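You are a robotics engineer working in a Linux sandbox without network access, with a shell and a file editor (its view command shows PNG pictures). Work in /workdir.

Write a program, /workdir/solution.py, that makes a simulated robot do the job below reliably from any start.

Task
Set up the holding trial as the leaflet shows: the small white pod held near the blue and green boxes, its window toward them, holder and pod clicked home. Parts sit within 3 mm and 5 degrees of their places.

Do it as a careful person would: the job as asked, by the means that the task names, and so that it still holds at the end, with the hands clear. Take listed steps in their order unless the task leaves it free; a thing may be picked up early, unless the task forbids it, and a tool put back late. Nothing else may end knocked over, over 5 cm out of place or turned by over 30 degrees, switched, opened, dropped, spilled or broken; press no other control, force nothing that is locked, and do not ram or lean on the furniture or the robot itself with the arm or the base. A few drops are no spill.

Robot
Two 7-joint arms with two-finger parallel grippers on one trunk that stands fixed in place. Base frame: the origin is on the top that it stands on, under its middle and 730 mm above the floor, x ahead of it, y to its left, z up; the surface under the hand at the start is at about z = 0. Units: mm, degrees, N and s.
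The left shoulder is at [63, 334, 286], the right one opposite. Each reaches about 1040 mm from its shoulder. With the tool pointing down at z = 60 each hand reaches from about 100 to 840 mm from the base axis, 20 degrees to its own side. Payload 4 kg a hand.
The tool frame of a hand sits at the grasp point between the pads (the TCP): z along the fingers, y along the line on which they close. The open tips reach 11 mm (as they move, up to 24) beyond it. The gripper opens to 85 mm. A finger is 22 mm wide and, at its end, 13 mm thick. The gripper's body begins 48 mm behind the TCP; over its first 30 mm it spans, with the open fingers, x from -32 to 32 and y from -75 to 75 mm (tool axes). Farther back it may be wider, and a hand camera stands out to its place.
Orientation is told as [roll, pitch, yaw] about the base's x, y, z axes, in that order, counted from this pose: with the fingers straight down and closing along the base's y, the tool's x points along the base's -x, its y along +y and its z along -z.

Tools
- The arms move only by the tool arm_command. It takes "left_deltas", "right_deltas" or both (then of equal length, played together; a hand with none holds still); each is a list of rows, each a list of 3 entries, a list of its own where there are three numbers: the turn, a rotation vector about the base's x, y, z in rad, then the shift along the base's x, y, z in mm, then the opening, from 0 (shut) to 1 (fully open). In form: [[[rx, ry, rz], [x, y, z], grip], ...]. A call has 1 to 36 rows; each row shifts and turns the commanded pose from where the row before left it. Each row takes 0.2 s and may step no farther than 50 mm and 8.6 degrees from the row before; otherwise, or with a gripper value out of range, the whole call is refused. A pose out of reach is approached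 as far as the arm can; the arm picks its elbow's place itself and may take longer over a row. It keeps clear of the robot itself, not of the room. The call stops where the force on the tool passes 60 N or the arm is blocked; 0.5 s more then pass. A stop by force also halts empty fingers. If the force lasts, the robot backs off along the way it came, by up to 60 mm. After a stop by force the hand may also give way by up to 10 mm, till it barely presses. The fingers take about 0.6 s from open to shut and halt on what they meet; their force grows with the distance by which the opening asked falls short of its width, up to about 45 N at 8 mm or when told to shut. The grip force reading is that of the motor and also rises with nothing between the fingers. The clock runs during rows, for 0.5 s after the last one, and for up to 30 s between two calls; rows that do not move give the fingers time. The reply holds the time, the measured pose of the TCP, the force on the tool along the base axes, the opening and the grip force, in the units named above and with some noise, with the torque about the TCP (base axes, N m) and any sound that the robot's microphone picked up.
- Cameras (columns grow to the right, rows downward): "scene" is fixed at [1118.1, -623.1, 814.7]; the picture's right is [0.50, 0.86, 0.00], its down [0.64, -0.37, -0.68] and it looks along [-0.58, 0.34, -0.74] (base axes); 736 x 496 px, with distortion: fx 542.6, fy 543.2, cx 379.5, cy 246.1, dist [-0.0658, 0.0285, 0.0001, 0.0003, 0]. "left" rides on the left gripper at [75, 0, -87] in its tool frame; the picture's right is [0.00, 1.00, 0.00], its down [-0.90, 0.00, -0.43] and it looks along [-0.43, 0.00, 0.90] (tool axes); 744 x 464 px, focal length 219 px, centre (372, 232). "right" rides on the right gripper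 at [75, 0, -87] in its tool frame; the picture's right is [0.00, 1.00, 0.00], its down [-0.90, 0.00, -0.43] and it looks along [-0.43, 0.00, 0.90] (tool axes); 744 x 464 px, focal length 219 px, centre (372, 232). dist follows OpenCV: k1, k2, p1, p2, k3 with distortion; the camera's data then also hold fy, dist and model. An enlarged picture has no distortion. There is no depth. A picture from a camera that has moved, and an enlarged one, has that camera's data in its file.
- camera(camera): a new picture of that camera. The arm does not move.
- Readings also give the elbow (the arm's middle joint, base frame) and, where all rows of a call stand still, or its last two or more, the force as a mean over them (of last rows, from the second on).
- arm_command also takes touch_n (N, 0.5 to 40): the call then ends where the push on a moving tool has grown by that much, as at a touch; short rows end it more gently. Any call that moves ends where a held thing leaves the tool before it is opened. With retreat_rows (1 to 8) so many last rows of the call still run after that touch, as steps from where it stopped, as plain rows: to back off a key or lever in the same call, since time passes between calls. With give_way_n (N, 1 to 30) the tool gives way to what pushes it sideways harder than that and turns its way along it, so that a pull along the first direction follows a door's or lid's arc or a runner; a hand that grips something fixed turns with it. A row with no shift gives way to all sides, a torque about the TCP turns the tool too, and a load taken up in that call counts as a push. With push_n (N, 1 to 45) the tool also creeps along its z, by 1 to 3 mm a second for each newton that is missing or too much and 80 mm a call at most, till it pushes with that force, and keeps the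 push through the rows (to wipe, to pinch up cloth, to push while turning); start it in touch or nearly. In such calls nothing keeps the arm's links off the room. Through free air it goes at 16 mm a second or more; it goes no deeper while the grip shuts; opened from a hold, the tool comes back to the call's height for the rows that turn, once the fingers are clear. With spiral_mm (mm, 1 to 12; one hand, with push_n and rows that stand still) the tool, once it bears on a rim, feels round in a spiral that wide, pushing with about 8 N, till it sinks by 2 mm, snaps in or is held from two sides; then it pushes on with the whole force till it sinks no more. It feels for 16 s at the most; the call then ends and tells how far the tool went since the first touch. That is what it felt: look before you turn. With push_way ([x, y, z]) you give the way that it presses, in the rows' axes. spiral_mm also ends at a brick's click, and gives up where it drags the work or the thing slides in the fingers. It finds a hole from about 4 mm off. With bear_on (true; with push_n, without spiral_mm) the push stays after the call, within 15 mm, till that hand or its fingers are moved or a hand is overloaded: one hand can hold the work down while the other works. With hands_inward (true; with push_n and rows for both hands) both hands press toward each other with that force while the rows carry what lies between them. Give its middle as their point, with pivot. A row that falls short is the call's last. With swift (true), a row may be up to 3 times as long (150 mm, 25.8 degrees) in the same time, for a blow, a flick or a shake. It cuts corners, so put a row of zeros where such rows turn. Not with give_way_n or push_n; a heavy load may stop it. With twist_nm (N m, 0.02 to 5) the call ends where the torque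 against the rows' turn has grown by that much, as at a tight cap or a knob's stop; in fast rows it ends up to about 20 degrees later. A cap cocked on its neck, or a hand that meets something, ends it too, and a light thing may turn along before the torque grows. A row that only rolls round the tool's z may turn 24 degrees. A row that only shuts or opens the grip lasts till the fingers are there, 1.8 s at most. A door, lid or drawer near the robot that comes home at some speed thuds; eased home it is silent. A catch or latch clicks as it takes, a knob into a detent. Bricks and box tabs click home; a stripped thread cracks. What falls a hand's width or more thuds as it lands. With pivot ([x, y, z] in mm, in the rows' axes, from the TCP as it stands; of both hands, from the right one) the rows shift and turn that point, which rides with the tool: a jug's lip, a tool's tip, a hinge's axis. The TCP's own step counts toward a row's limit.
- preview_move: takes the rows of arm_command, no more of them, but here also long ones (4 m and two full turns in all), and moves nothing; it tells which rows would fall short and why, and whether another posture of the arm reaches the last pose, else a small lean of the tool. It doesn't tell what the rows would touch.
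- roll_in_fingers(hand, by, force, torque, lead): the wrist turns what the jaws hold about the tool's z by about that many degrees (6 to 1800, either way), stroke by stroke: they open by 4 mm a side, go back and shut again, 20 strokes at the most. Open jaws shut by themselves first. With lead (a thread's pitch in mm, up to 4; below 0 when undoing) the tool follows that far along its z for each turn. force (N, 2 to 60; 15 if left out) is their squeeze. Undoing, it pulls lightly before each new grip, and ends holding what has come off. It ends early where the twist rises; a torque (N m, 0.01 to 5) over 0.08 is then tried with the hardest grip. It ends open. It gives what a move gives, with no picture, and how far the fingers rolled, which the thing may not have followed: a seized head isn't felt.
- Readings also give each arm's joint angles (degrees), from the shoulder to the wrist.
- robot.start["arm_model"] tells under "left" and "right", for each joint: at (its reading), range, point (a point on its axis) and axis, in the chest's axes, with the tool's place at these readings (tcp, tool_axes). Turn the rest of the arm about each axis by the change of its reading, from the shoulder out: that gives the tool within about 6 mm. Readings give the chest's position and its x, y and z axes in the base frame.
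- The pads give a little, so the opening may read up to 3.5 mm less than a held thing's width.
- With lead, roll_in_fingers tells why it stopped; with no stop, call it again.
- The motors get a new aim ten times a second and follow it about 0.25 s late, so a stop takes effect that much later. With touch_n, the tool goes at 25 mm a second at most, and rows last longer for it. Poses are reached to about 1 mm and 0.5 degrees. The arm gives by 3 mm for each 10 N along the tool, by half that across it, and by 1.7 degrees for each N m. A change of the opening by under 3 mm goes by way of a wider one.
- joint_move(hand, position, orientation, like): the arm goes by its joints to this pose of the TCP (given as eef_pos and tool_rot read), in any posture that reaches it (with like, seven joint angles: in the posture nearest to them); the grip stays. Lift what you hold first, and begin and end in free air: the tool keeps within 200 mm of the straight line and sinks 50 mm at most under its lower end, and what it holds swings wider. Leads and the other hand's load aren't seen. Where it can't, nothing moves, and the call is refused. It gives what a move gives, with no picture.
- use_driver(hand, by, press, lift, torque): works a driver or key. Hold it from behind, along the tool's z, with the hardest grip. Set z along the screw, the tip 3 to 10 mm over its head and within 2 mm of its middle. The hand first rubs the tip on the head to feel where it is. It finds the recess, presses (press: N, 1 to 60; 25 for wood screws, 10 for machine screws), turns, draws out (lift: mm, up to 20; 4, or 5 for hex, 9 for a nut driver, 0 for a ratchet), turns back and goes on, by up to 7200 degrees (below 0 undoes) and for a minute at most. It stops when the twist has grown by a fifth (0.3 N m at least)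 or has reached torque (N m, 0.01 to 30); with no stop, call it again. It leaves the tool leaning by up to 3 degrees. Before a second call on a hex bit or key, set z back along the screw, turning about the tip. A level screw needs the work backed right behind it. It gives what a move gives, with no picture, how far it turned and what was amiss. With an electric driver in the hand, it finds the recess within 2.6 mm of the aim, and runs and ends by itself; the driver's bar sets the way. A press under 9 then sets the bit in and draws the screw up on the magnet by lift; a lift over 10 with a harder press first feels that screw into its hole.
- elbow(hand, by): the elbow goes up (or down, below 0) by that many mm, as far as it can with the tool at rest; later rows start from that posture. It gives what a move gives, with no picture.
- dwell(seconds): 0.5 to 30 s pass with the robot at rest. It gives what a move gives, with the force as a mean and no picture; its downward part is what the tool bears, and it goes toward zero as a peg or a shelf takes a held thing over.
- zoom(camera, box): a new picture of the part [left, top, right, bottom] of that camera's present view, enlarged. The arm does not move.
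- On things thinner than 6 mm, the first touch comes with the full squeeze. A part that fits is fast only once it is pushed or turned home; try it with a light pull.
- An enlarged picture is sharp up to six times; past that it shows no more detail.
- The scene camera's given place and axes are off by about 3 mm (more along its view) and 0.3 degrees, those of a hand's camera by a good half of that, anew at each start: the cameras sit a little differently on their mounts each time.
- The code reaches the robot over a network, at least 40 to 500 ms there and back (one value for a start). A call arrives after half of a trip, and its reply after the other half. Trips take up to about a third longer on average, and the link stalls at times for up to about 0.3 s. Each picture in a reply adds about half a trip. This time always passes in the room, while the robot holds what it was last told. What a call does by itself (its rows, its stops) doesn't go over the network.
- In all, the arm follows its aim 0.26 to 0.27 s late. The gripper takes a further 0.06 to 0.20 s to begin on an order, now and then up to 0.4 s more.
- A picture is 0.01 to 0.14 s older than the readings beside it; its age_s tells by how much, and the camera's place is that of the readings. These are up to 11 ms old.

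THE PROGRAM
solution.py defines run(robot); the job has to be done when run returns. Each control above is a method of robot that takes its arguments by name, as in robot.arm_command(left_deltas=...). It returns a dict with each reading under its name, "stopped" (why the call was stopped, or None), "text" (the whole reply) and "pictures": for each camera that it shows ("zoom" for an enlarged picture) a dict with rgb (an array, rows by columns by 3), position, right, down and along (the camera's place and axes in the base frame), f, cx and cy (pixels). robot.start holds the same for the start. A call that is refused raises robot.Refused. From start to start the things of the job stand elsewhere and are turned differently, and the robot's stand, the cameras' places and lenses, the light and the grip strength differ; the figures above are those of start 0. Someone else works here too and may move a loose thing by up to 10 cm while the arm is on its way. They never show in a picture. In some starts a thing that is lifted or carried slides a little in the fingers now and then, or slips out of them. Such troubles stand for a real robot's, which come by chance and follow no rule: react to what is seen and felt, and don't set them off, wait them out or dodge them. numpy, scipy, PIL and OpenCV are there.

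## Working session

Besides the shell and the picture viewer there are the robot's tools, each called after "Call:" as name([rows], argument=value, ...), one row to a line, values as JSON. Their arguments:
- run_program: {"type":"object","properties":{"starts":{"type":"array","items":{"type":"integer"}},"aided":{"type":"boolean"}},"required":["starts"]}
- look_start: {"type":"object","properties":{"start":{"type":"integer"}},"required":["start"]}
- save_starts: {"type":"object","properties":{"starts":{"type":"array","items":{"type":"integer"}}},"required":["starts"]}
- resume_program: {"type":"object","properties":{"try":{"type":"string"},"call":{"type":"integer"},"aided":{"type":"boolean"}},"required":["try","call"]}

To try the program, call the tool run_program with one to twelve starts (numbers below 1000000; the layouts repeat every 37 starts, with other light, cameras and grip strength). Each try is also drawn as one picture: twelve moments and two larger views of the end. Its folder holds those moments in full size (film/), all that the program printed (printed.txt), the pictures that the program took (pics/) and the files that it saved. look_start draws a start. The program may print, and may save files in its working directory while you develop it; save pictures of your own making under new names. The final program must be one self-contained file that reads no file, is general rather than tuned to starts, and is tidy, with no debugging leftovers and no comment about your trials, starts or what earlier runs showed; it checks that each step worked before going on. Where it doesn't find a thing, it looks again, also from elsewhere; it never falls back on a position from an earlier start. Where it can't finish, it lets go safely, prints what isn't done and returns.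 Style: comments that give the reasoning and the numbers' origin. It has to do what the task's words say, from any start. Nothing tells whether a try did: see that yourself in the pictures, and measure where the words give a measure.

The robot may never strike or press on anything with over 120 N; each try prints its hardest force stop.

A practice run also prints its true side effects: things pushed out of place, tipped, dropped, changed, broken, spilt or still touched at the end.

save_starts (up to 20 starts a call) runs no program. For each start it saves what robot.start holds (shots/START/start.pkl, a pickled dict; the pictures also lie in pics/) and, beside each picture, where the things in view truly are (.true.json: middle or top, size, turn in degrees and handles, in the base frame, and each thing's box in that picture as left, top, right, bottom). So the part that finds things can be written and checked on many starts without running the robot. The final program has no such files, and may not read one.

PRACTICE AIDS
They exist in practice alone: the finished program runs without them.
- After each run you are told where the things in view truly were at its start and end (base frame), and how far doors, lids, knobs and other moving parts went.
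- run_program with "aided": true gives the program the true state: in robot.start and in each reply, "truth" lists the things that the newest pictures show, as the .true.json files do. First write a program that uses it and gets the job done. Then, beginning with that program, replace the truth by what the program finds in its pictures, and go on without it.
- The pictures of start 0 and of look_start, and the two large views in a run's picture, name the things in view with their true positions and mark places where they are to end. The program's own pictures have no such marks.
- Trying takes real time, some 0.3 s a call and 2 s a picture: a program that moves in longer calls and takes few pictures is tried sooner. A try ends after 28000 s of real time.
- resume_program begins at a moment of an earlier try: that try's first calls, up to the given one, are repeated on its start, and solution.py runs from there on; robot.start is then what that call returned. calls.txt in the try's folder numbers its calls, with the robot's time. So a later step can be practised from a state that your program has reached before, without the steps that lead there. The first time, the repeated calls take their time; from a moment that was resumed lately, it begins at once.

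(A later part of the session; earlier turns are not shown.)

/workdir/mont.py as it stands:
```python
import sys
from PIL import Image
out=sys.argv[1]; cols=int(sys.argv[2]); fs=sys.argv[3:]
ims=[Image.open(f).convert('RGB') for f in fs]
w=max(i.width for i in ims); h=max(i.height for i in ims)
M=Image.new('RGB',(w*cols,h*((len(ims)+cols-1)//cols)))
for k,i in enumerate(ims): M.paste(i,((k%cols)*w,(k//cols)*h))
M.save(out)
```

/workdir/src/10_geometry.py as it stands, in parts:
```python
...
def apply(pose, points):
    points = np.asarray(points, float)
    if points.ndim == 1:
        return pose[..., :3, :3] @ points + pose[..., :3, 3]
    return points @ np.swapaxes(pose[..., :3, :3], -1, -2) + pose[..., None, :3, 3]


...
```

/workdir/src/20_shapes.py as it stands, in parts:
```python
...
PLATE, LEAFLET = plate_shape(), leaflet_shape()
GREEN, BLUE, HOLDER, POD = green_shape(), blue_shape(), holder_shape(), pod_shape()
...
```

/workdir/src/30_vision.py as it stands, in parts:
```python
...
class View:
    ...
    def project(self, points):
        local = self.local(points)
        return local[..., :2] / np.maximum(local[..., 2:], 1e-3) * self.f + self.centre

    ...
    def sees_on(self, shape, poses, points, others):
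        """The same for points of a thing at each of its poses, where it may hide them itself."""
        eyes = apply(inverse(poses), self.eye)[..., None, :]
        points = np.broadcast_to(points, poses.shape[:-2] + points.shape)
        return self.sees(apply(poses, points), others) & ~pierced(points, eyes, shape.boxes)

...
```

```bash
cd /workdir && cat src/30_vision.py src/40_kinematics.py
```

```text
# ------------------------------------------------------------------------------ vision

# The hand camera in the tool frame (x right, y down, z along its view) and its whole picture.
CAMERA = frame(np.array([[0, 1, 0], [-0.9027, 0, -0.4302], [-0.4302, 0, 0.9027]]).T, (75, 0, -87))
FAINT = 0.06  # Contrast (log of brightness, over three channels) of an edge that half counts.
RANDOM = np.random.default_rng(0)


def camera_pose(picture):
    axes = np.array([picture["right"], picture["down"], picture["along"]], float).T
    return frame(Rotation.from_matrix(axes).as_matrix(), picture["position"])


def white_of(rgb):
    """The table's colour: the bright end of the pixels that are close to grey."""
    pixels = rgb.reshape(-1, 3).astype(float)
    pixels = pixels[pixels.max(1) < 1.45 * pixels.min(1)]
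    light = pixels.sum(1)
    return np.median(pixels[light >= np.percentile(light, 75)], axis=0)


def ramp(value, low, high):
    return np.clip((value - low) / (high - low), 0, 1)


class View:
    """A picture with its camera's pose. blinds: (pose, boxes) of the robot's parts in view."""

    def __init__(self, picture, camera, white, blinds=()):
        self.camera, self.white, self.blinds = camera, white, list(blinds)
        self.f, self.centre = picture["f"], np.array([picture["cx"], picture["cy"]])
        self.rgb = np.ascontiguousarray(picture["rgb"])
        if "dist" in picture:
            lens = np.array([[self.f, 0, picture["cx"]], [0, self.f, picture["cy"]], [0, 0, 1]])
            self.rgb = cv2.undistort(self.rgb, lens, np.array(picture["dist"], float))
        self.size = np.array(self.rgb.shape[1::-1])
        # In the logarithm a step counts by its ratio, in shade as in light.
        self.log = cv2.GaussianBlur(np.log(self.rgb.astype(np.float32) + 15), (0, 0), 0.7)
        self.maps = {}

    @property
    def eye(self):
        return self.camera[:3, 3]

    def local(self, points):
        return (points - self.eye) @ self.camera[:3, :3]

    def project(self, points):
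        local = self.local(points)
        return local[..., :2] / np.maximum(local[..., 2:], 1e-3) * self.f + self.centre

    def scale(self, points):
        """Pixels to a millimetre at these points."""
        return self.f / np.maximum(self.local(points)[..., 2], 30)

    def sees(self, points, others):
        """Whether the points are in the picture and not behind the robot or the other things."""
        pixels = self.project(points)
        seen = ((pixels > 2) & (pixels < self.size - 2)).all(-1)
        for pose, boxes in self.blinds + others:
            back = inverse(pose)
            ends, eye = apply(back, points[seen]), apply(back, self.eye)
            behind = pierced(ends, eye, [(boxes[:, 0].min(0), boxes[:, 1].max(0))])
            behind[behind] = pierced(ends[behind], eye, boxes)
            seen[seen] = ~behind
        return seen

    def sees_on(self, shape, poses, points, others):
        """The same for points of a thing at each of its poses, where it may hide them itself."""
        eyes = apply(inverse(poses), self.eye)[..., None, :]
        points = np.broadcast_to(points, poses.shape[:-2] + points.shape)
        return self.sees(apply(poses, points), others) & ~pierced(points, eyes, shape.boxes)

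    def lookup(self, image, points, shifts=np.zeros((1, 3))):
        """The map's values at the points (all but the last axis), for each shift of them."""
        local = self.local(points).astype(np.float32)
        shifts = (shifts @ self.camera[:3, :3]).astype(np.float32)
        x, y, z = (local[..., k, None] + shifts[:, k] for k in range(3))
        z = np.float32(self.f) / np.maximum(z, 1)
        u = np.clip(x * z + np.float32(self.centre[0]), 0, self.size[0] - 1).astype(np.int32)
        v = np.clip(y * z + np.float32(self.centre[1]), 0, self.size[1] - 1).astype(np.int32)
        return image.ravel().take(v * np.int32(self.size[0]) + u)

    def directions(self, blur):
        """Edges as complex numbers: size up to 1 by contrast, angle twice that of their normal.

        Doubling the angle makes an edge the same whichever of its sides is the brighter.
        """
        step = max(0, round(2 * np.log2(blur / 0.7)))
        if step not in self.maps:
            blur = 0.7 * 2 ** (step / 2)
            smooth = cv2.GaussianBlur(self.log, (0, 0), blur * 0.7)
            dv, du = np.gradient(smooth * np.float32(2.5 * blur), axis=(0, 1))
            slope = du + 1j * dv
            field = (slope ** 2).sum(2) / ((abs(slope) ** 2).sum(2) + FAINT ** 2)
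            self.maps[step] = field.astype(np.complex64)
        return self.maps[step]

    def colour(self, name):
        """How well each pixel shows the colour (0 to 1), with the table's colour as white."""
        if name not in self.maps:
            smooth = cv2.GaussianBlur(self.rgb.astype(np.float32), (0, 0), 0.8)
            r, g, b = np.moveaxis(smooth / self.white + 0.04, 2, 0)
            light = (r + g + b) / 3
            tint = np.maximum(np.maximum(r, g), b) / np.minimum(np.minimum(r, g), b)
            grey = ramp(tint, 1.6, 1.3)
            rules = {"green": lambda: ramp(g / np.maximum(r, b), 1.15, 1.35),
                     "blue": lambda: ramp(b / np.maximum(r, g), 1.25, 1.5),
                     "orange": lambda: ramp(r / np.maximum(g, b), 1.25, 1.55),
                     "yellow": lambda: ramp(np.minimum(r, g) / b, 1.3, 1.7) * ramp(r / g, 1.7, 1.4),
                     "black": lambda: ramp(light, 0.55, 0.35),
                     "dark": lambda: ramp(light, 0.8, 0.62) * grey,
                     "white": lambda: ramp(light, 0.4, 0.58) * grey,
                     "pale corner": self.pale_corners}
            self.maps[name] = rules[name]().astype(np.float32)
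        return self.maps[name]

    def pale_corners(self):
        """Marks a white thing on the white table: light, with edges of several directions."""
        span = 14 * self.scale(self.eye * (1, 1, 0) + self.camera[:3, 2] * (1, 1, 0))
        field = self.directions(1.0)
        strength = ndimage.gaussian_filter(abs(field), span)
        one_way = abs(ndimage.gaussian_filter(field, span))
        white = ndimage.gaussian_filter(self.colour("white"), span)
        return ramp(strength - one_way, 0.03, 0.4) * ramp(white, 0.45, 0.75)

    def normals(self, points, ways):
        """Unit normals in the picture of edges through these points."""
        along = unit(self.project(points + 0.1 * ways) - self.project(points))
        return along[..., ::-1] * (-1, 1)

    def nearest_edges(self, points, ways, reach):
        """Seeks an edge across each given one, within reach (mm).

        Returns how far off it lies (mm), the way (base axes) in which the point must move
        to get there, and a weight by the contrast found.
        """
        pixels, normal = self.project(points), self.normals(points, ways)
        scale = self.scale(points)
        span = max(2, int(np.ceil(reach * np.median(scale))))
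        steps = np.arange(-span - 2, span + 3)
        profile = 0
        for aside in (-1.5, 0, 1.5):
            line = pixels + aside * normal[:, ::-1] * (-1, 1) - 0.5
            at = (line[:, None] + normal[:, None] * steps[:, None]).astype(np.float32)
            profile += cv2.remap(self.log, at, None, cv2.INTER_LINEAR,
                                 borderMode=cv2.BORDER_REPLICATE) / 3
        slope = np.linalg.norm(profile[:, 2:] - profile[:, :-2], axis=2)
        before, here, after = slope[:, :-2], slope[:, 1:-1], slope[:, 2:]
        steps = steps[2:-2]
        # A faint edge close by beats a strong one at the end of the reach.
        worth = here / (here + 2 * FAINT) * np.exp(-(steps / span) ** 2)
        worth *= (here >= before) & (here >= after)
        pick = np.arange(len(points)), worth.argmax(1)
        bend = np.minimum(before[pick] - 2 * here[pick] + after[pick], -1e-6)
        offset = steps[pick[1]] + np.clip((before[pick] - after[pick]) / (2 * bend), -0.5, 0.5)
        weight = (worth[pick] > 0) * here[pick] ** 2 / (here[pick] ** 2 + FAINT ** 2)
        depthward = -(normal * (pixels - self.centre)).sum(1) / self.f
        return offset / scale, np.c_[normal, depthward] @ self.camera[:3, :3].T, weight


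def rate(shape, poses, views, others, blur, shifts=np.zeros((1, 3)), dense=False):
    """How well the views show the thing (0 to 1) at each pose and each shift of it.

    This is the share of its visible edges that are there within about blur (mm), times
    the share of its spots that have their colour.
    """
    points, ways = shape.dense if dense else shape.sparse
    edges, colours = np.zeros((2, len(poses), len(shifts)))
    # These first counts hold down a pose at which next to nothing could be seen.
    edge_count = np.full(len(poses), 0.06 * len(points))
    colour_count = np.full(len(poses), 0.5)
    placed, spots = apply(poses, points), apply(poses, shape.spots)
    placed_ways = ways @ np.swapaxes(poses[:, :3, :3], 1, 2)
    for view in views:
        seen = view.sees_on(shape, poses, points, others)
        if not seen.any():
            continue
        field = view.directions(blur * np.median(view.scale(placed[seen])))
        normal = view.normals(placed[seen], placed_ways[seen]) @ (1, -1j)
        found = view.lookup(field, placed[seen], shifts)
        found = (found * (normal[:, None] ** 2).astype(np.complex64)).real
        ends = np.cumsum(seen.sum(1))
        sums = np.vstack([np.zeros(len(shifts)), np.cumsum(np.maximum(found, -0.2), axis=0)])
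        edges += sums[ends] - sums[ends - seen.sum(1)]
        edge_count += seen.sum(1)
        seen = view.sees_on(shape, poses, shape.spots, others)
        colour_count += seen.sum(1)
        for name in set(shape.spot_colours):
            own = shape.spot_colours == name
            found = view.lookup(view.colour(name), spots[:, own], shifts)
            colours += (found * seen[:, own, None]).sum(1)
    return edges / edge_count[:, None] * colours / colour_count[:, None]


def judge(shape, pose, views, others):
    return rate(shape, pose[None], views, others, 0.45, dense=True)[0, 0]


def refine(shape, pose, views, others, reaches, leeway=(20, 20, 20, 20, 20, 20), mount=False):
    """Fits the pose to the nearest edges by least squares, with a reach that narrows.

    leeway: how far (degrees about, then mm along the thing's own axes) the given pose is
    likely off. With mount, the camera's place on the hand is fitted too; the views are
    corrected and the correction is returned with the pose.
    """
    start, change = pose, np.zeros(12)
    spread = np.r_[np.radians(leeway[:3]), leeway[3:], np.radians([0.2] * 3), [1.5] * 3]
    cameras, free = [view.camera for view in views], 12 if mount else 6
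    for reach in reaches:
        slopes, offsets, weights = [], [], []
        for view in views:
            seen = view.sees_on(shape, pose, shape.dense[0], others)
            if seen.sum() < 5:
                continue
            own, ways = shape.dense[0][seen], shape.dense[1][seen]
            points = apply(pose, own)
            offset, way, weight = view.nearest_edges(points, ways @ pose[:3, :3].T, reach)
            by_thing, by_camera = way @ pose[:3, :3], -way @ view.camera[:3, :3]
            slopes.append(np.c_[np.cross(own - shape.middle, by_thing), by_thing,
                                np.cross(view.local(points), by_camera), by_camera])
            offsets.append(offset)
            # An edge is good to about 0.3 mm and half a pixel, and five neighbours err alike.
            weights.append(weight / (0.3 ** 2 + (0.5 / view.scale(points)) ** 2) / 5)
        if not slopes:
            break
        slope, offset, weight = (np.concatenate(v) for v in (slopes, offsets, weights))
        slope, prior, step = slope[:, :free], 1 / spread[:free] ** 2, np.zeros(free)
        for _ in range(4):
            trusted = slope.T * weight / (1 + ((offset - slope @ step) / (0.35 * reach)) ** 2)
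            step = np.linalg.solve(trusted @ slope + np.diag(prior),
                                   trusted @ offset - prior * change[:free])
        change[:free] += step
        pose = start @ twisted(change[:6], shape.middle)
        for view, camera in zip(views, cameras):
            view.camera = camera @ twisted(change[6:])
    return (pose, twisted(change[6:])) if mount else pose


def flat_grid(half_width, pitch):
    line = np.arange(-half_width, half_width + pitch / 2, pitch)
    return np.array([(x, y, 0) for x in line for y in line])


def sightings(shape, views, others, places, count):
    """Those of the places (on the table) over which the views agree on the key colour."""
    heights = {round(apply(pose, shape.key_point)[2], -1)
               for pose in shape.resting(np.array(shape.rests))}
    best = np.zeros(len(places))
    for height in heights | {height + 20 for height in heights}:  # It may lie on the plate.
        points, total, votes = places + height * Z, 0, 0
        for view in views:
            # The blur, 6 mm, covers the cameras' errors and peaks in the middle of a patch.
            blur = 6 * np.median(view.scale(points))
            image = cv2.GaussianBlur(view.colour(shape.key_colour), (0, 0), blur)
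            seen = view.sees(points, others)
            total += seen * np.log(view.lookup(image, points)[:, 0] + 0.01)
            votes += seen
        best = np.maximum(best, np.exp(total / np.maximum(votes, 1)) * np.minimum(votes / 2, 1) ** 2)
    found = []
    while len(found) < count and best.max() > 0.04:
        near = np.linalg.norm(places - places[best.argmax()], axis=1) < 32
        found.append(np.average(places[near], axis=0, weights=best[near] ** 2))
        best[near] = 0
    return found


def search(shape, views, others, keys, floors=(0,), keep=5):
    """Poses of the thing with its key point over one of the keys, as (score, pose), best first.

    Every way to rest is tried in a grid of places and headings. The best few are then
    tipped at random, since a thing may lean on another, and fitted to the edges.
    """
    pitch = 4 if shape.radius < 200 else 7
    headings = np.linspace(0, 360, int(6.3 * shape.radius / (2.2 * pitch)), endpoint=False)
    rotations = np.array([turn(Z, headings) @ rest for rest in shape.rests]).reshape(-1, 3, 3)
    grid, rough = flat_grid(5 * pitch, pitch), []
    for key, floor in itertools.product(keys, floors):
        poses = shape.resting(rotations, floor)
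        poses = moved(poses, (key - apply(poses, shape.key_point)) * (1, 1, 0))
        scores = rate(shape, poses, views, others, 0.55 * pitch, grid)
        rough += [(row.max(), moved(pose, grid[row.argmax()])) for row, pose in zip(scores, poses)]
    chosen = []
    for _, pose in sorted(rough, key=lambda entry: -entry[0]):
        if all(np.hypot(*shape.error(pose, other @ alike)) > 22
               for other in chosen for alike in shape.alike):
            chosen.append(pose)
            if len(chosen) == keep:
                break
    found = []
    for pose in chosen:
        if shape in PARTS:
            pose = jiggle(shape, pose, views, others, (8, 8, 5, 3, 3, 4))
            leeway = (10, 10, 10, 10, 10, 10)
        else:
            leeway = (1, 1, 1, 10, 10, 10) if shape is LEAFLET else (0.3, 0.3, 10, 10, 10, 1)
        pose = refine(shape, pose, views, others, np.array([1.2, 0.8, 0.5]) * pitch, leeway)
        for variant in pose @ shape.alike:
            variant = refine(shape, variant, views, others, (3, 2, 1.2, 0.8), leeway)
            found.append((judge(shape, variant, views, others), variant))
    return sorted(found, key=lambda entry: -entry[0])


def jiggle(shape, pose, views, others, spread, axes=np.eye(3)):
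    """The best of random poses round this one, in rounds that narrow.

    spread: degrees about, then mm along the given axes.
    """
    spread = np.r_[np.radians(spread[:3]), spread[3:]]
    for narrow, blur in ((1, 2.0), (0.6, 1.6), (0.35, 1.1)):
        changes = RANDOM.normal(size=(150, 6)) * spread * narrow
        changes[0] = 0
        changes = np.c_[changes[:, :3] @ axes.T, changes[:, 3:] @ axes.T]
        poses = twisted(changes, apply(pose, shape.middle)) @ pose
        shifts = np.vstack([np.zeros(3), RANDOM.normal(size=(24, 3)) * spread[3:] * narrow]) @ axes.T
        scores = rate(shape, poses, views, others, blur, shifts)
        best, shift = np.unravel_index(scores.argmax(), scores.shape)
        pose = moved(poses[best], shifts[shift])
    return pose
# -------------------------------------------------------------------------- kinematics

DOWN = np.diag([-1.0, 1.0, -1.0])  # The tool's axes when all three angles read 0.

# Joints 4 and 6 keep off the stretched poses, where the arm can't follow a straight line.
# Joint 7 keeps off its stops, since near them the robot swings the elbow down sideways.
LOWEST = np.array([-120, -60, -170, 16, -150, 14, -158])
HIGHEST = np.array([120, 110, 170, 141, 150, 113, 158])


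def tool_pose(reply, hand="right"):
    angles = Rotation.from_euler("xyz", reply[hand + "_tool_rot"], degrees=True)
    return frame(angles.as_matrix() @ DOWN, reply[hand + "_eef_pos"])


class Kinematics:
    """The right arm's model. Postures are arrays of seven joint angles, in stacks."""

    def __init__(self, start):
        model = start["arm_model"]["right"]
        chest = frame(np.array(start["chest axes"]).T, start["chest position"])
        self.zero = np.array(model["at"])
        self.points = apply(chest, model["point"])
        self.axes = unit(np.array(model["axis"]) @ chest[:3, :3].T)
        self.tool = chest @ frame(np.array(model["tool_axes"]).T, model["tcp"])
        self.base = self.points[0] * (1, 1, 0)
        self.wrist_length = np.linalg.norm(self.tool[:3, 3] - self.points[5])

    def forward(self, postures):
        """The tool's poses, and the joints' places and axes."""
        chain, points, axes = np.eye(4), [], []
        for point, axis, angles in zip(self.points, self.axes, (postures - self.zero).T):
            rotation = turn(axis, angles)
            chain = chain @ frame(rotation, point - rotation @ point)
            points.append(apply(chain, point))
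            axes.append(chain[..., :3, :3] @ axis)
        return chain @ self.tool, np.stack(points, -2), np.stack(axes, -2)

    def solve(self, poses, seeds=None):
        """Postures with the elbow straight up (joint 3 at 0), and how far inside the limits.

        That margin is in degrees, and below 0 for a pose out of reach.
        """
        if seeds is None:
            wrist = apply(poses, -self.wrist_length * Z) - self.base
            seeds = np.tile([0.0, 35, 0, 85, 0, 60, 0], (len(poses), 1))
            seeds[:, 0] = np.degrees(np.arctan2(wrist[:, 1], wrist[:, 0]) * self.axes[0, 2])
            tools, _, axes = self.forward(seeds)
            seeds[:, 6] = np.degrees((turn_between(tools, poses) * axes[:, 6]).sum(1))
        postures, free = np.array(seeds, float), [0, 1, 3, 4, 5, 6]
        lever = 300.0  # mm that count like a radian: about the hand's length.
        for _ in range(16):
            tools, points, axes = self.forward(postures)
            error = np.c_[turn_between(tools, poses) * lever, poses[:, :3, 3] - tools[:, :3, 3]]
            swing = np.cross(axes, tools[:, None, :3, 3] - points)
            slopes = np.concatenate([axes * lever, swing], axis=2)[:, free]
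            damped = slopes @ np.swapaxes(slopes, 1, 2) + 100 * np.eye(6)
            step = np.degrees(np.linalg.solve(damped, slopes @ error[..., None])[..., 0])
            postures[:, free] += step / np.maximum(1, abs(step).max(1, keepdims=True) / 25)
            postures[:, 3] = np.maximum(postures[:, 3], 5)
        postures = (postures + 180) % 360 - 180
        margin = np.minimum(postures - LOWEST, HIGHEST - postures).min(1)
        return postures, np.where(np.linalg.norm(error, axis=1) < 1, margin, -99)
```

```bash
cd /workdir && cat dev/x4.py && cat dev/xlib.py && cat show2.py && ls runs | head -50
```

```text
import pickle
def run(robot):
    K=Kinematics(robot.start); st=robot.start; shots=[]
    last=[st]
    def rows(poses,g=1):
        return [[turn_between(a,b).tolist(),(b[:3,3]-a[:3,3]).tolist(),g] for a,b in zip(poses[:-1],poses[1:])]
    p=tool_pose(st); l=tool_pose(st,'left')
    n=10
    r=robot.arm_command(right_deltas=[[[0,0,0],[0,0,(350-p[2,3])/n],1]]*n,left_deltas=[[[0,0,0],((np.array([420,300,340])-l[:3,3])/n).tolist(),1]]*n)
    cams=[]
    for b in (-30,5,45):
        Rz=turn(Z,b); cam=frame(Rz@np.array([[0,-1,0],[-1,0,0],[0,0,-1.]]).T,K.base+Rz@[420,0,465])
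        cams.append(cam@inverse(CAMERA))
    q,m=K.solve(np.array(cams)); print(np.round(q),m)
    def shot(name):
        r=robot.dwell(seconds=0.5)
        print(name,r['t'],r['right_eef_pos'],r['right_tool_rot'],r['right_joint angles'],'FKerr',np.round(K.forward(np.array(r['right_joint angles']))[0][:3,3]-r['right_eef_pos'],1))
        c=robot.camera(camera='right'); p=c['pictures']['right']; p.update(name=name,tool=tool_pose(r)); shots.append(p)
        truth.update({t['name']:t for t in c.get('truth',[])})
        return r
    truth={t['name']:t for t in st['truth']}
    T=cams[0]
    r=robot.joint_move(hand='right',position=T[:3,3].tolist(),orientation=Rotation.from_matrix(T[:3,:3]@DOWN).as_euler('xyz',degrees=True).tolist(),like=q[0].tolist())
    shot('s0')
    for i in (1,2):
        P=K.forward(np.linspace(q[i-1],q[i],10))[0]
        robot.arm_command(right_deltas=rows(P)); print('want',np.round(cams[i][:3,3],1)); shot(f's{i}')
    p=robot.camera(camera='scene')['pictures']['scene']; p.update(name='scene'); shots.append(p)
    pickle.dump(dict(shots=shots,truth=truth,start=st),open('survey.pkl','wb'))
import numpy as np, pickle
from PIL import Image
from scipy.spatial.transform import Rotation as Rot
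R0=np.diag([-1.,1,-1])
CAM_P=np.array([75,0,-87.])
CAM_R=np.array([[0,1,0],[-0.9027,0,-0.4302],[-0.4302,0,0.9027]]).T
def unit(v): v=np.asarray(v,float); return v/np.linalg.norm(v)
def R_of(rpy): return Rot.from_euler('xyz',rpy,degrees=True).as_matrix()@R0
def rpy_of(R): return Rot.from_matrix(R@R0).as_euler('xyz',degrees=True)
def rot(axis,deg): return Rot.from_rotvec(unit(axis)*np.radians(deg)).as_matrix()
Z=np.array([0,0,1.])
def proj(p,X):
    X=np.atleast_2d(X)-p['position']
    z=X@p['along']
    return np.c_[X@p['right']/z*p['f']+p['cx'], X@p['down']/z*p['f']+p['cy']]
class Dev:
    def __init__(s,robot,hand='right'):
        s.r=robot; s.h=hand; s.last=robot.start; s.grip=1; s.shots=[]
        s.T={t['name']:t for t in robot.start.get('truth',[])}
    def upd(s,r):
        if s.h+'_eef_pos' in r: s.last=r
        for t in r.get('truth',[]): s.T[t['name']]=t
        return r
    def pose(s): return np.array(s.last[s.h+'_eef_pos']),R_of(s.last[s.h+'_tool_rot'])
    def rep(s,tag,r):
        h=s.h
        extra=[l for l in r['text'].split('\n') if not l.startswith(('left_','right_','chest','t:','right joints','left joints'))]
        print(tag,'t',r.get('t'),'p',r.get(h+'_eef_pos'),r.get(h+'_tool_rot'),'F',r.get(h+'_mean force',r.get(h+'_wrist_force')),'M',r.get(h+'_torque'),'w',r.get(h+'_width'),r.get(h+'_grasp_force'),'STOP' if r['stopped'] else '',r['stopped'] or '',extra or '')
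    def jm(s,p,R,like=None):
        kw={} if like is None else {'like':[float(x) for x in like]}
        r=s.upd(s.r.joint_move(hand=s.h,position=[float(x) for x in p],orientation=[float(x) for x in rpy_of(R)],**kw))
        return r
    def lin(s,p,R=None,step=30,rest=1,grip=None,**kw):
        p0,Rc=s.pose()
        if R is None: R=Rc
        if grip is not None: s.grip=grip
        rv=Rot.from_matrix(R@Rc.T).as_rotvec(); d=np.asarray(p)-p0
        n=int(max(1,np.ceil(np.linalg.norm(d)/step),np.ceil(np.degrees(np.linalg.norm(rv))/8)))
        rows=[[list(rv/n),list(d/n),s.grip]]*n+[[[0,0,0],[0,0,0],s.grip]]*rest
        return s.cmd(rows,**kw)
    def cmd(s,rows,**kw):
        rows=[[[float(x) for x in a],[float(x) for x in b],float(g)] for a,b,g in rows]
        return s.upd(s.r.arm_command(**{s.h+'_deltas':rows},**kw))
    def setgrip(s,g):
        s.grip=g
        return s.cmd([[[0,0,0],[0,0,0],g]]*2)
    def campic(s):
        p,R=s.pose(); Rc=R@CAM_R
        return dict(position=p+R@CAM_P,right=Rc[:,0],down=Rc[:,1],along=Rc[:,2],f=219.4,cx=372,cy=232)
    def zoom(s,X,rad,name=None,cam=None):
        c=s.campic(); uv=proj(c,X)[0]; z=(np.asarray(X)-c['position'])@c['along']
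        h=max(39,rad/z*c['f']); w=h*744/464
        u=np.clip(uv[0],w,744-w); v=np.clip(uv[1],h,464-h)
        r=s.upd(s.r.zoom(camera=s.h,box=[int(u-w),int(v-h),int(u+w),int(v+h)]))
        p=r['pictures']['zoom']; p['name']=name; p['tool']=s.pose(); p['truth']=dict(s.T); s.shots.append(p)
        if name: Image.fromarray(p['rgb']).save(name+'.png')
        return p
    def save(s): pickle.dump(s.shots,open('shots.pkl','wb'))
import json,pickle,sys
import numpy as np
from PIL import Image, ImageDraw
ims=[]
for s in range(37):
    try: st=pickle.load(open(f'shots/{s}/start.pkl','rb'))
    except Exception as e: continue
    th={}
    for c in ['scene','left','right']:
        for t in json.load(open(f'shots/{s}/pics/000_{c}.true.json'))['things']: th[t['name']]=t
    out=f'{s:2d} '
    for n,k in [('trial plate','PL'),('green trial box','G'),('blue trial box','B'),('pod holder','H'),('small white pod','P'),('leaflet','L')]:
        t=th.get(n)
        out+= f"{k}({t['centre'][0]:.0f},{t['centre'][1]:.0f},{t['centre'][2]:.0f} y{t['yaw']:.0f} t{t['tilt']}) " if t else k+'- '
    print(out, [n for n in th if n not in ('trial plate','green trial box','blue trial box','pod holder','small white pod','leaflet','parts mat')], set(tuple(t['size']) for t in th.values())-{(50.0, 44.0, 62.0),(84.0, 56.0, 42.0),(420.0, 193.0, 265.0),(110.0, 220.0, 4.0),(36.0, 45.0, 113.0),(28.0, 38.0, 60.0),(230.0, 120.0, 34.0)}, st['pictures']['scene']['rgb'].shape, round(st['pictures']['scene']['f']))
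    im=Image.fromarray(st['pictures']['scene']['rgb']).resize((490,330)); ImageDraw.Draw(im).text((5,5),str(s),fill='red',font_size=24); ims.append(im)
for k in range(3):
    M=Image.new('RGB',(490*4,330*3))
    for i,im in enumerate(ims[k*12:k*12+12]): M.paste(im,((i%4)*490,(i//4)*330))
    M.save(f'm{k}.png')
003_start4
004_start4
005_start4
006_start4
007_start18
007_start3
008_start4
009_start0
009_start1
009_start13
009_start14
009_start2
009_start26
009_start28
009_start30
009_start33
009_start5
009_start8
009_start9
```

```bash
cd /workdir && python3 show2.py | cut -c1-200; ls runs/009_start0 runs/009_start0/pics; cat shots/0/pics/000_scene.true.json | head -c 1800
```

```text
 0 PL(590,-357,17 y135 t0) G(679,-628,21 y-26 t0) B(534,-555,31 y-162 t0) H(298,-176,17 y91 t88) P(516,-119,14 y-149 t90) L(345,-588,133 y136 t0)  [] set() (496, 736, 3) 543
 1 PL(590,-357,17 y135 t0) G(754,-468,21 y95 t0) B(610,-588,31 y168 t0) H(333,-202,58 y170 t7) P(522,-124,34 y150 t0) L(365,-561,133 y133 t0)  [] set() (496, 736, 3) 540
 2 PL(626,-393,17 y135 t0) G(842,-545,21 y27 t0) B(604,-674,31 y-153 t0) H(443,-444,57 y107 t0) P(631,-222,30 y128 t0) L(342,-562,133 y135 t0)  [] set() (496, 736, 3) 634
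 3 PL(590,-357,17 y135 t0) G(716,-490,21 y24 t0) B(633,-598,31 y-29 t0) H(392,-352,57 y128 t0) P(465,-226,14 y-114 t90) L(338,-558,133 y138 t0)  [] set() (496, 736, 3) 634
 4 PL(590,-357,17 y135 t0) G(795,-460,21 y137 t0) B(563,-480,31 y37 t0) H(324,-211,61 y-151 t0) P(638,-239,30 y173 t0) L(313,-556,133 y136 t0)  [] set() (496, 736, 3) 623
 5 PL(590,-357,17 y135 t0) G(768,-532,21 y-43 t0) B(607,-647,31 y93 t0) H(315,-197,61 y43 t0) P(337,-96,14 y-59 t90) L(291,-516,133 y137 t0)  [] set() (496, 736, 3) 588
 6 PL(520,-286,17 y135 t0) G(758,-346,21 y-150 t0) B(457,-412,31 y-12 t0) H(310,-293,61 y40 t0) P(320,-174,34 y64 t0) L(285,-534,133 y135 t0)  [] set() (496, 736, 3) 563
 7 PL(590,-357,17 y135 t0) G(760,-511,21 y52 t0) B(591,-684,31 y83 t0) H(342,-291,61 y-161 t0) P(536,-159,30 y165 t0) L(316,-547,133 y130 t0)  [] set() (496, 736, 3) 588
 8 PL(520,-286,17 y135 t0) G(725,-384,21 y96 t0) B(682,-555,31 y26 t0) H(397,-166,57 y-121 t0) P(389,-44,32 y-33 t7) L(398,-565,133 y131 t0)  [] set() (496, 736, 3) 634
 9 PL(215,-320,17 y90 t0) G(323,-515,21 y105 t0) B(202,-537,31 y73 t0) H(85,-191,57 y-68 t0) P(350,-171,30 y122 t0) L-  [] set() (496, 736, 3) 634
10 PL(590,-357,17 y135 t0) G(816,-534,21 y163 t0) B(610,-612,31 y105 t0) H(462,-223,61 y-92 t0) P(619,-216,30 y-144 t0) L(330,-500,133 y144 t0)  [] set() (496, 736, 3) 498
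11 PL- G(784,-648,21 y138 t0) B(665,-560,31 y116 t0) H(398,-313,57 y-120 t0) P(503,-71,34 y-112 t0) L(378,-553,133 y145 t0)  [] set() (496, 736, 3) 560
12 PL(520,-286,17 y135 t0) G(696,-397,21 y-87 t0) B(577,-462,31 y-108 t0) H(225,-261,57 y-127 t0) P(480,-106,30 y93 t0) L(388,-527,133 y148 t0)  [] set() (496, 736, 3) 518
13 PL(520,-286,17 y135 t0) G(782,-539,21 y-65 t0) B(623,-600,31 y67 t0) H(272,-333,17 y118 t88) P(268,-174,34 y132 t0) L(362,-587,133 y134 t0)  [] set() (496, 736, 3) 476
14 PL(520,-286,17 y135 t0) G(686,-430,21 y166 t0) B(558,-506,31 y94 t0) H(186,-262,57 y-62 t0) P(587,-145,30 y125 t0) L(296,-530,133 y132 t0)  [] set() (496, 736, 3) 588
15 PL(520,-286,17 y135 t0) G(770,-400,21 y-51 t0) B(724,-536,31 y129 t0) H(275,-283,57 y127 t0) P(367,-59,34 y58 t0) L(414,-503,133 y136 t0)  [] set() (496, 736, 3) 597
16 PL(520,-286,17 y135 t0) G(748,-382,21 y31 t0) B(772,-488,31 y29 t0) H(377,-120,61 y-123 t0) P(578,-185,30 y-88 t0) L(395,-536,133 y149 t0)  [] set() (496, 736, 3) 568
17 PL(590,-357,17 y135 t0) G(759,-527,21 y34 t0) B(602,-574,31 y-180 t0) H(425,-193,61 y-101 t0) P(542,-174,33 y166 t9) L(314,-514,133 y136 t0)  [] set() (496, 736, 3) 634
18 PL(590,-357,17 y135 t0) G(744,-519,21 y31 t0) B(617,-554,31 y86 t0) H(409,-307,17 y-62 t88) P(631,-231,30 y-99 t0) L(331,-527,133 y140 t0)  [] set() (496, 736, 3) 634
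19 PL(520,-286,17 y135 t0) G(719,-369,21 y-113 t0) B(587,-490,31 y-52 t0) H(212,-151,57 y79 t0) P(284,-109,32 y-83 t13) L(327,-525,133 y136 t0)  [] set() (496, 736, 3) 480
20 PL(520,-286,17 y135 t0) G(782,-423,21 y-159 t0) B(698,-535,31 y-8 t0) H(208,-295,57 y151 t0) P(371,-101,34 y60 t0) L(332,-542,133 y131 t0)  [] set() (496, 736, 3) 634
21 PL(555,-322,17 y135 t0) G(737,-486,21 y63 t0) B(502,-422,31 y-43 t0) H(439,-371,57 y149 t0) P(338,-133,32 y15 t7) L(325,-554,133 y140 t0)  [] set() (496, 736, 3) 579
22 PL(520,-286,17 y135 t0) G(724,-332,21 y27 t0) B(644,-451,31 y116 t0) H(195,-242,57 y7 t0) P(358,-148,34 y22 t0) L(298,-538,133 y133 t0)  [] set() (496, 736, 3) 634
23 PL(555,-322,17 y135 t0) G(730,-456,21 y-81 t0) B(819,-553,31 y-91 t0) H(303,-198,61 y-120 t0) P(504,-112,30 y-43 t0) L(456,-537,133 y136 t0)  [] set() (496, 736, 3) 482
25 PL(555,-322,17 y135 t0) G(689,-501,21 y29 t0) B(777,-626,31 y153 t0) H(389,-351,57 y-123 t0) P(406,-179,34 y-163 t0) L(401,-603,133 y126 t0)  [] set() (496, 736, 3) 530
26 PL(449,-216,17 y135 t0) G(705,-369,21 y51 t0) B(559,-498,31 y-54 t0) H(182,-181,57 y171 t0) P(281,-17,34 y-90 t0) L(324,-517,133 y136 t0)  [] set() (496, 736, 3) 544
27 PL(520,-286,17 y135 t0) G(806,-382,21 y-35 t0) B(607,-486,31 y4 t0) H(235,-232,61 y6 t0) P(380,-11,30 y18 t0) L(308,-550,133 y132 t0)  [] set() (496, 736, 3) 564
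28 PL(661,-428,17 y135 t0) G(866,-494,21 y65 t0) B(697,-626,31 y60 t0) H(496,-367,17 y119 t88) P(519,-193,34 y4 t0) L(360,-568,133 y140 t0)  [] set() (496, 736, 3) 548
29 PL(590,-357,17 y135 t0) G(767,-441,21 y51 t0) B(685,-519,31 y44 t0) H(351,-187,61 y-61 t0) P(569,-158,30 y166 t0) L(410,-538,133 y138 t0)  [] set() (496, 736, 3) 517
30 PL(590,-357,17 y135 t0) G(784,-489,21 y-167 t0) B(652,-545,31 y97 t0) H(461,-399,57 y70 t0) P(472,-278,23 y-45 t76) L(363,-543,133 y136 t0)  [] set() (496, 736, 3) 634
31 PL(590,-357,17 y135 t0) G(794,-452,21 y66 t0) B(703,-614,31 y44 t0) H(421,-281,21 y-131 t84) P(484,-126,34 y-19 t0) L(339,-521,133 y134 t0)  [] set() (496, 736, 3) 634
32 PL(520,-286,17 y135 t0) G(677,-512,21 y-52 t0) B(440,-437,31 y-42 t0) H(192,-240,61 y170 t0) P(284,14,30 y-107 t0) L(326,-545,133 y136 t0)  [] set() (496, 736, 3) 530
33 PL(520,-286,17 y135 t0) G(710,-387,21 y116 t0) B(792,-542,31 y-31 t0) H(383,-217,27 y-37 t78) P(411,-106,33 y50 t9) L(357,-539,133 y134 t0)  [] set() (496, 736, 3) 634
34 PL(520,-286,17 y135 t0) G(711,-360,21 y57 t0) B(552,-480,31 y-9 t0) H(358,-337,57 y154 t0) P(246,-111,32 y91 t10) L(308,-508,133 y134 t0)  [] set() (496, 736, 3) 634
35 PL(590,-357,17 y135 t0) G(628,-221,21 y136 t0) B(712,-501,31 y29 t0) H(447,-271,61 y163 t0) P(414,-78,30 y-165 t0) L(441,-602,133 y151 t0)  [] set() (496, 736, 3) 634
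36 PL(590,-357,17 y135 t0) G(847,-468,21 y173 t0) B(650,-566,31 y58 t0) H(389,-399,57 y-177 t0) P(500,-149,34 y178 t0) L(334,-591,133 y135 t0)  [] set() (496, 736, 3) 634
runs/009_start0:
calls.txt
film
film.png
pics
printed.txt
solution.py
survey.pkl

runs/009_start0/pics:
000_left.json
000_left.png
000_right.json
000_right.png
000_scene.json
000_scene.png
005_right.json
005_right.png
009_right.json
009_right.png
012_right.json
012_right.png
013_scene.json
013_scene.png
{"time_s": 0.0, "things": [{"name": "green trial box", "centre": [679.0, -628.0, 21.0], "size": [84.0, 56.0, 42.0], "yaw": -26.0, "tilt": 0, "foot_top_z": [0.0, 42.0], "box": [209, 381, 256, 445]}, {"name": "blue trial box", "centre": [534.0, -555.0, 31.0], "size": [50.0, 44.0, 62.0], "yaw": -162.0, "tilt": 0, "foot_top_z": [0.0, 62.0], "box": [221, 297, 264, 349]}, {"name": "pod holder", "centre": [298.0, -176.0, 17.0], "size": [36.0, 45.0, 113.0], "yaw": 91.0, "tilt": 88, "foot_top_z": [-4.0, 37.0], "box": [342, 165, 392, 198]}, {"name": "small white pod", "centre": [516.0, -119.0, 14.0], "size": [28.0, 38.0, 60.0], "yaw": -149.0, "tilt": 90, "foot_top_z": [0.0, 28.0], "box": [425, 219, 459, 249]}, {"name": "leaflet", "centre": [345.0, -588.0, 133.0], "size": [420.0, 193.0, 265.0], "yaw": 136.0, "tilt": 0, "foot_top_z": [0.0, 265.0], "box": [48, 92, 280, 373]}, {"name": "trial plate", "centre": [590.0, -357.0, 17.0], "size": [230.0, 120.0, 34.0], "yaw": 135.0, "tilt": 0, "foot_top_z": [0.0, 34.0], "box": [307, 254, 404, 370]}, {"name": "parts mat", "centre": [400.0, -221.0, 2.0], "size": [110.0, 220.0, 4.0], "yaw": 136.0, "tilt": 0, "foot_top_z": [0.0, 4.0], "box": [314, 195, 427, 248]}]}
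```

View /workdir/start0/pics/000_scene.png

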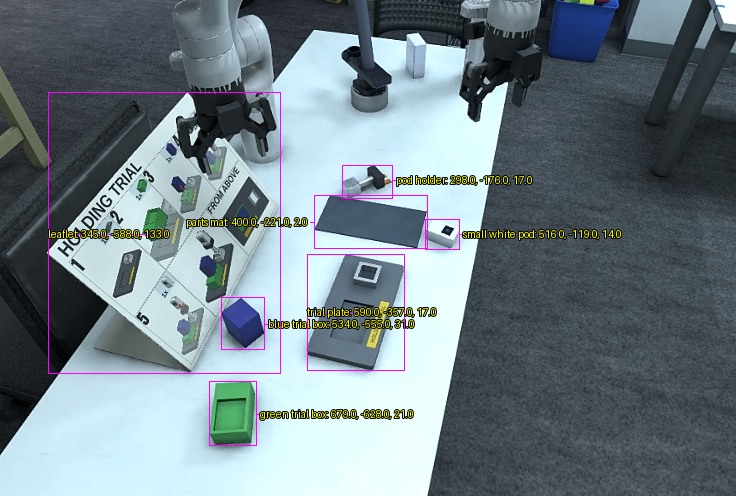

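```bash
cd /workdir && cat > dev/lib.py <<'E'
import glob,pickle,time,sys
for _f in sorted(glob.glob('/workdir/src/*.py')): exec(compile(open(_f).read(),_f,'exec'))
from PIL import Image
NAMES={'trial plate':PLATE,'green trial box':GREEN,'blue trial box':BLUE,'pod holder':HOLDER,'small white pod':POD,'leaflet':LEAFLET}
def desc(shape,pose):
    c=apply(pose,shape.middle); R=pose[:3,:3]
    return f"({c[0]:.1f},{c[1]:.1f},{c[2]:.1f}) yaw {np.degrees(np.arctan2(R[1,0],R[0,0])):.1f} tilt {np.degrees(np.arccos(np.clip(R[2,2],-1,1))):.1f} zdir {np.degrees(np.arctan2(R[1,2],R[0,2])):.0f}"
def overlay(view,things,k=1,others=[]):
    im=cv2.resize(view.rgb,None,fx=k,fy=k,interpolation=cv2.INTER_CUBIC)
    for shape,pose in things:
        s=view.sees_on(shape,pose,shape.dense[0],others)
        for p in view.project(apply(pose,shape.dense[0][s])):
            u,v=(p*k).astype(int)
            im[v,u]=(255,0,0)
    return im
E
python3 - <<'E'
import pickle,numpy as np
d=pickle.load(open('/workdir/runs/009_start0/survey.pkl','rb'))
for s in d['shots']: print({k:(v if k not in('rgb','tool') else np.shape(v)) for k,v in s.items()})
print(d['start'].keys()); print({k:v for k,v in d['start']['pictures']['right'].items() if k!='rgb'})
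print(d['truth'])
E
python3 mont.py /tmp/m.png 2 runs/009_start0/pics/005_right.png runs/009_start0/pics/009_right.png runs/009_start0/pics/012_right.png runs/009_start0/pics/013_scene.png
```

```text
{'position': array([ 423.1, -539.7,  464.7]), 'right': array([-0.5043, -0.8635,  0.0018]), 'down': array([-0.8635,  0.5043,  0.001 ]), 'along': array([-0.0017, -0.001 , -1.    ]), 'f': 219.4, 'cx': 372.0, 'cy': 232.0, 'age_s': 0.038, 'rgb': (464, 744, 3), 'name': 's0', 'tool': (4, 4)}
{'position': array([ 477.1, -293.3,  464.7]), 'right': array([ 0.0812, -0.9967,  0.0042]), 'down': array([-9.967e-01, -8.120e-02,  3.000e-04]), 'along': array([-0.    , -0.0042, -1.    ]), 'f': 219.4, 'cx': 372.0, 'cy': 232.0, 'age_s': 0.035, 'rgb': (464, 744, 3), 'name': 's1', 'tool': (4, 4)}
{'position': array([353.6, -32.8, 461.8]), 'right': array([ 0.7066, -0.7076,  0.0013]), 'down': array([-0.7076, -0.7066,  0.0019]), 'along': array([-4.0e-04, -2.3e-03, -1.0e+00]), 'f': 219.4, 'cx': 372.0, 'cy': 232.0, 'age_s': 0.024, 'rgb': (464, 744, 3), 'name': 's2', 'tool': (4, 4)}
{'position': array([1118.1, -623.1,  814.7]), 'right': array([0.5049, 0.8632, 0.    ]), 'down': array([ 0.6356, -0.3718, -0.6766]), 'along': array([-0.584 ,  0.3416, -0.7363]), 'f': 542.6, 'cx': 379.5, 'cy': 246.1, 'fy': 543.2, 'dist': array([-0.0658,  0.0285,  0.0001,  0.0003,  0.    ]), 'model': 'radial', 'age_s': 0.062, 'rgb': (496, 736, 3), 'name': 'scene'}
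dict_keys(['stopped', 'text', 't', 'left_eef_pos', 'left_tool_rot', 'left_wrist_force', 'left_torque', 'left_width', 'left_grasp_force', 'left_joint angles', 'left_elbow', 'right_eef_pos', 'right_tool_rot', 'right_wrist_force', 'right_torque', 'right_width', 'right_grasp_force', 'right_joint angles', 'right_elbow', 'chest position', 'chest axes', 'truth', 'pictures', 'arm_model'])
{'position': array([ 332.3, -475.5,  364.7]), 'right': array([ 0.0013,  1.    , -0.0014]), 'down': array([ 9.027e-01, -6.000e-04,  4.303e-01]), 'along': array([ 0.4303, -0.0017, -0.9027]), 'f': 219.4, 'cx': 372.0, 'cy': 232.0, 'age_s': 0.044}
{'green trial box': {'name': 'green trial box', 'centre': [679.0, -628.0, 21.0], 'size': [84.0, 56.0, 42.0], 'yaw': -26.0, 'tilt': 0, 'foot_top_z': [0.0, 42.0]}, 'blue trial box': {'name': 'blue trial box', 'centre': [534.0, -555.0, 31.0], 'size': [50.0, 44.0, 62.0], 'yaw': -162.0, 'tilt': 0, 'foot_top_z': [0.0, 62.0]}, 'pod holder': {'name': 'pod holder', 'centre': [298.0, -176.0, 17.0], 'size': [36.0, 45.0, 113.0], 'yaw': 91.0, 'tilt': 88, 'foot_top_z': [-4.0, 37.0]}, 'small white pod': {'name': 'small white pod', 'centre': [516.0, -119.0, 14.0], 'size': [28.0, 38.0, 60.0], 'yaw': -149.0, 'tilt': 90, 'foot_top_z': [0.0, 28.0]}, 'leaflet': {'name': 'leaflet', 'centre': [345.0, -588.0, 133.0], 'size': [420.0, 193.0, 265.0], 'yaw': 136.0, 'tilt': 0, 'foot_top_z': [0.0, 265.0]}, 'trial plate': {'name': 'trial plate', 'centre': [590.0, -357.0, 17.0], 'size': [230.0, 120.0, 34.0], 'yaw': 135.0, 'tilt': 0, 'foot_top_z': [0.0, 34.0]}, 'parts mat': {'name': 'parts mat', 'centre': [400.0, -221.0, 2.0], 'size': [110.0, 220.0, 4.0], 'yaw': 136.0, 'tilt': 0, 'foot_top_z': [0.0, 4.0]}}
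```

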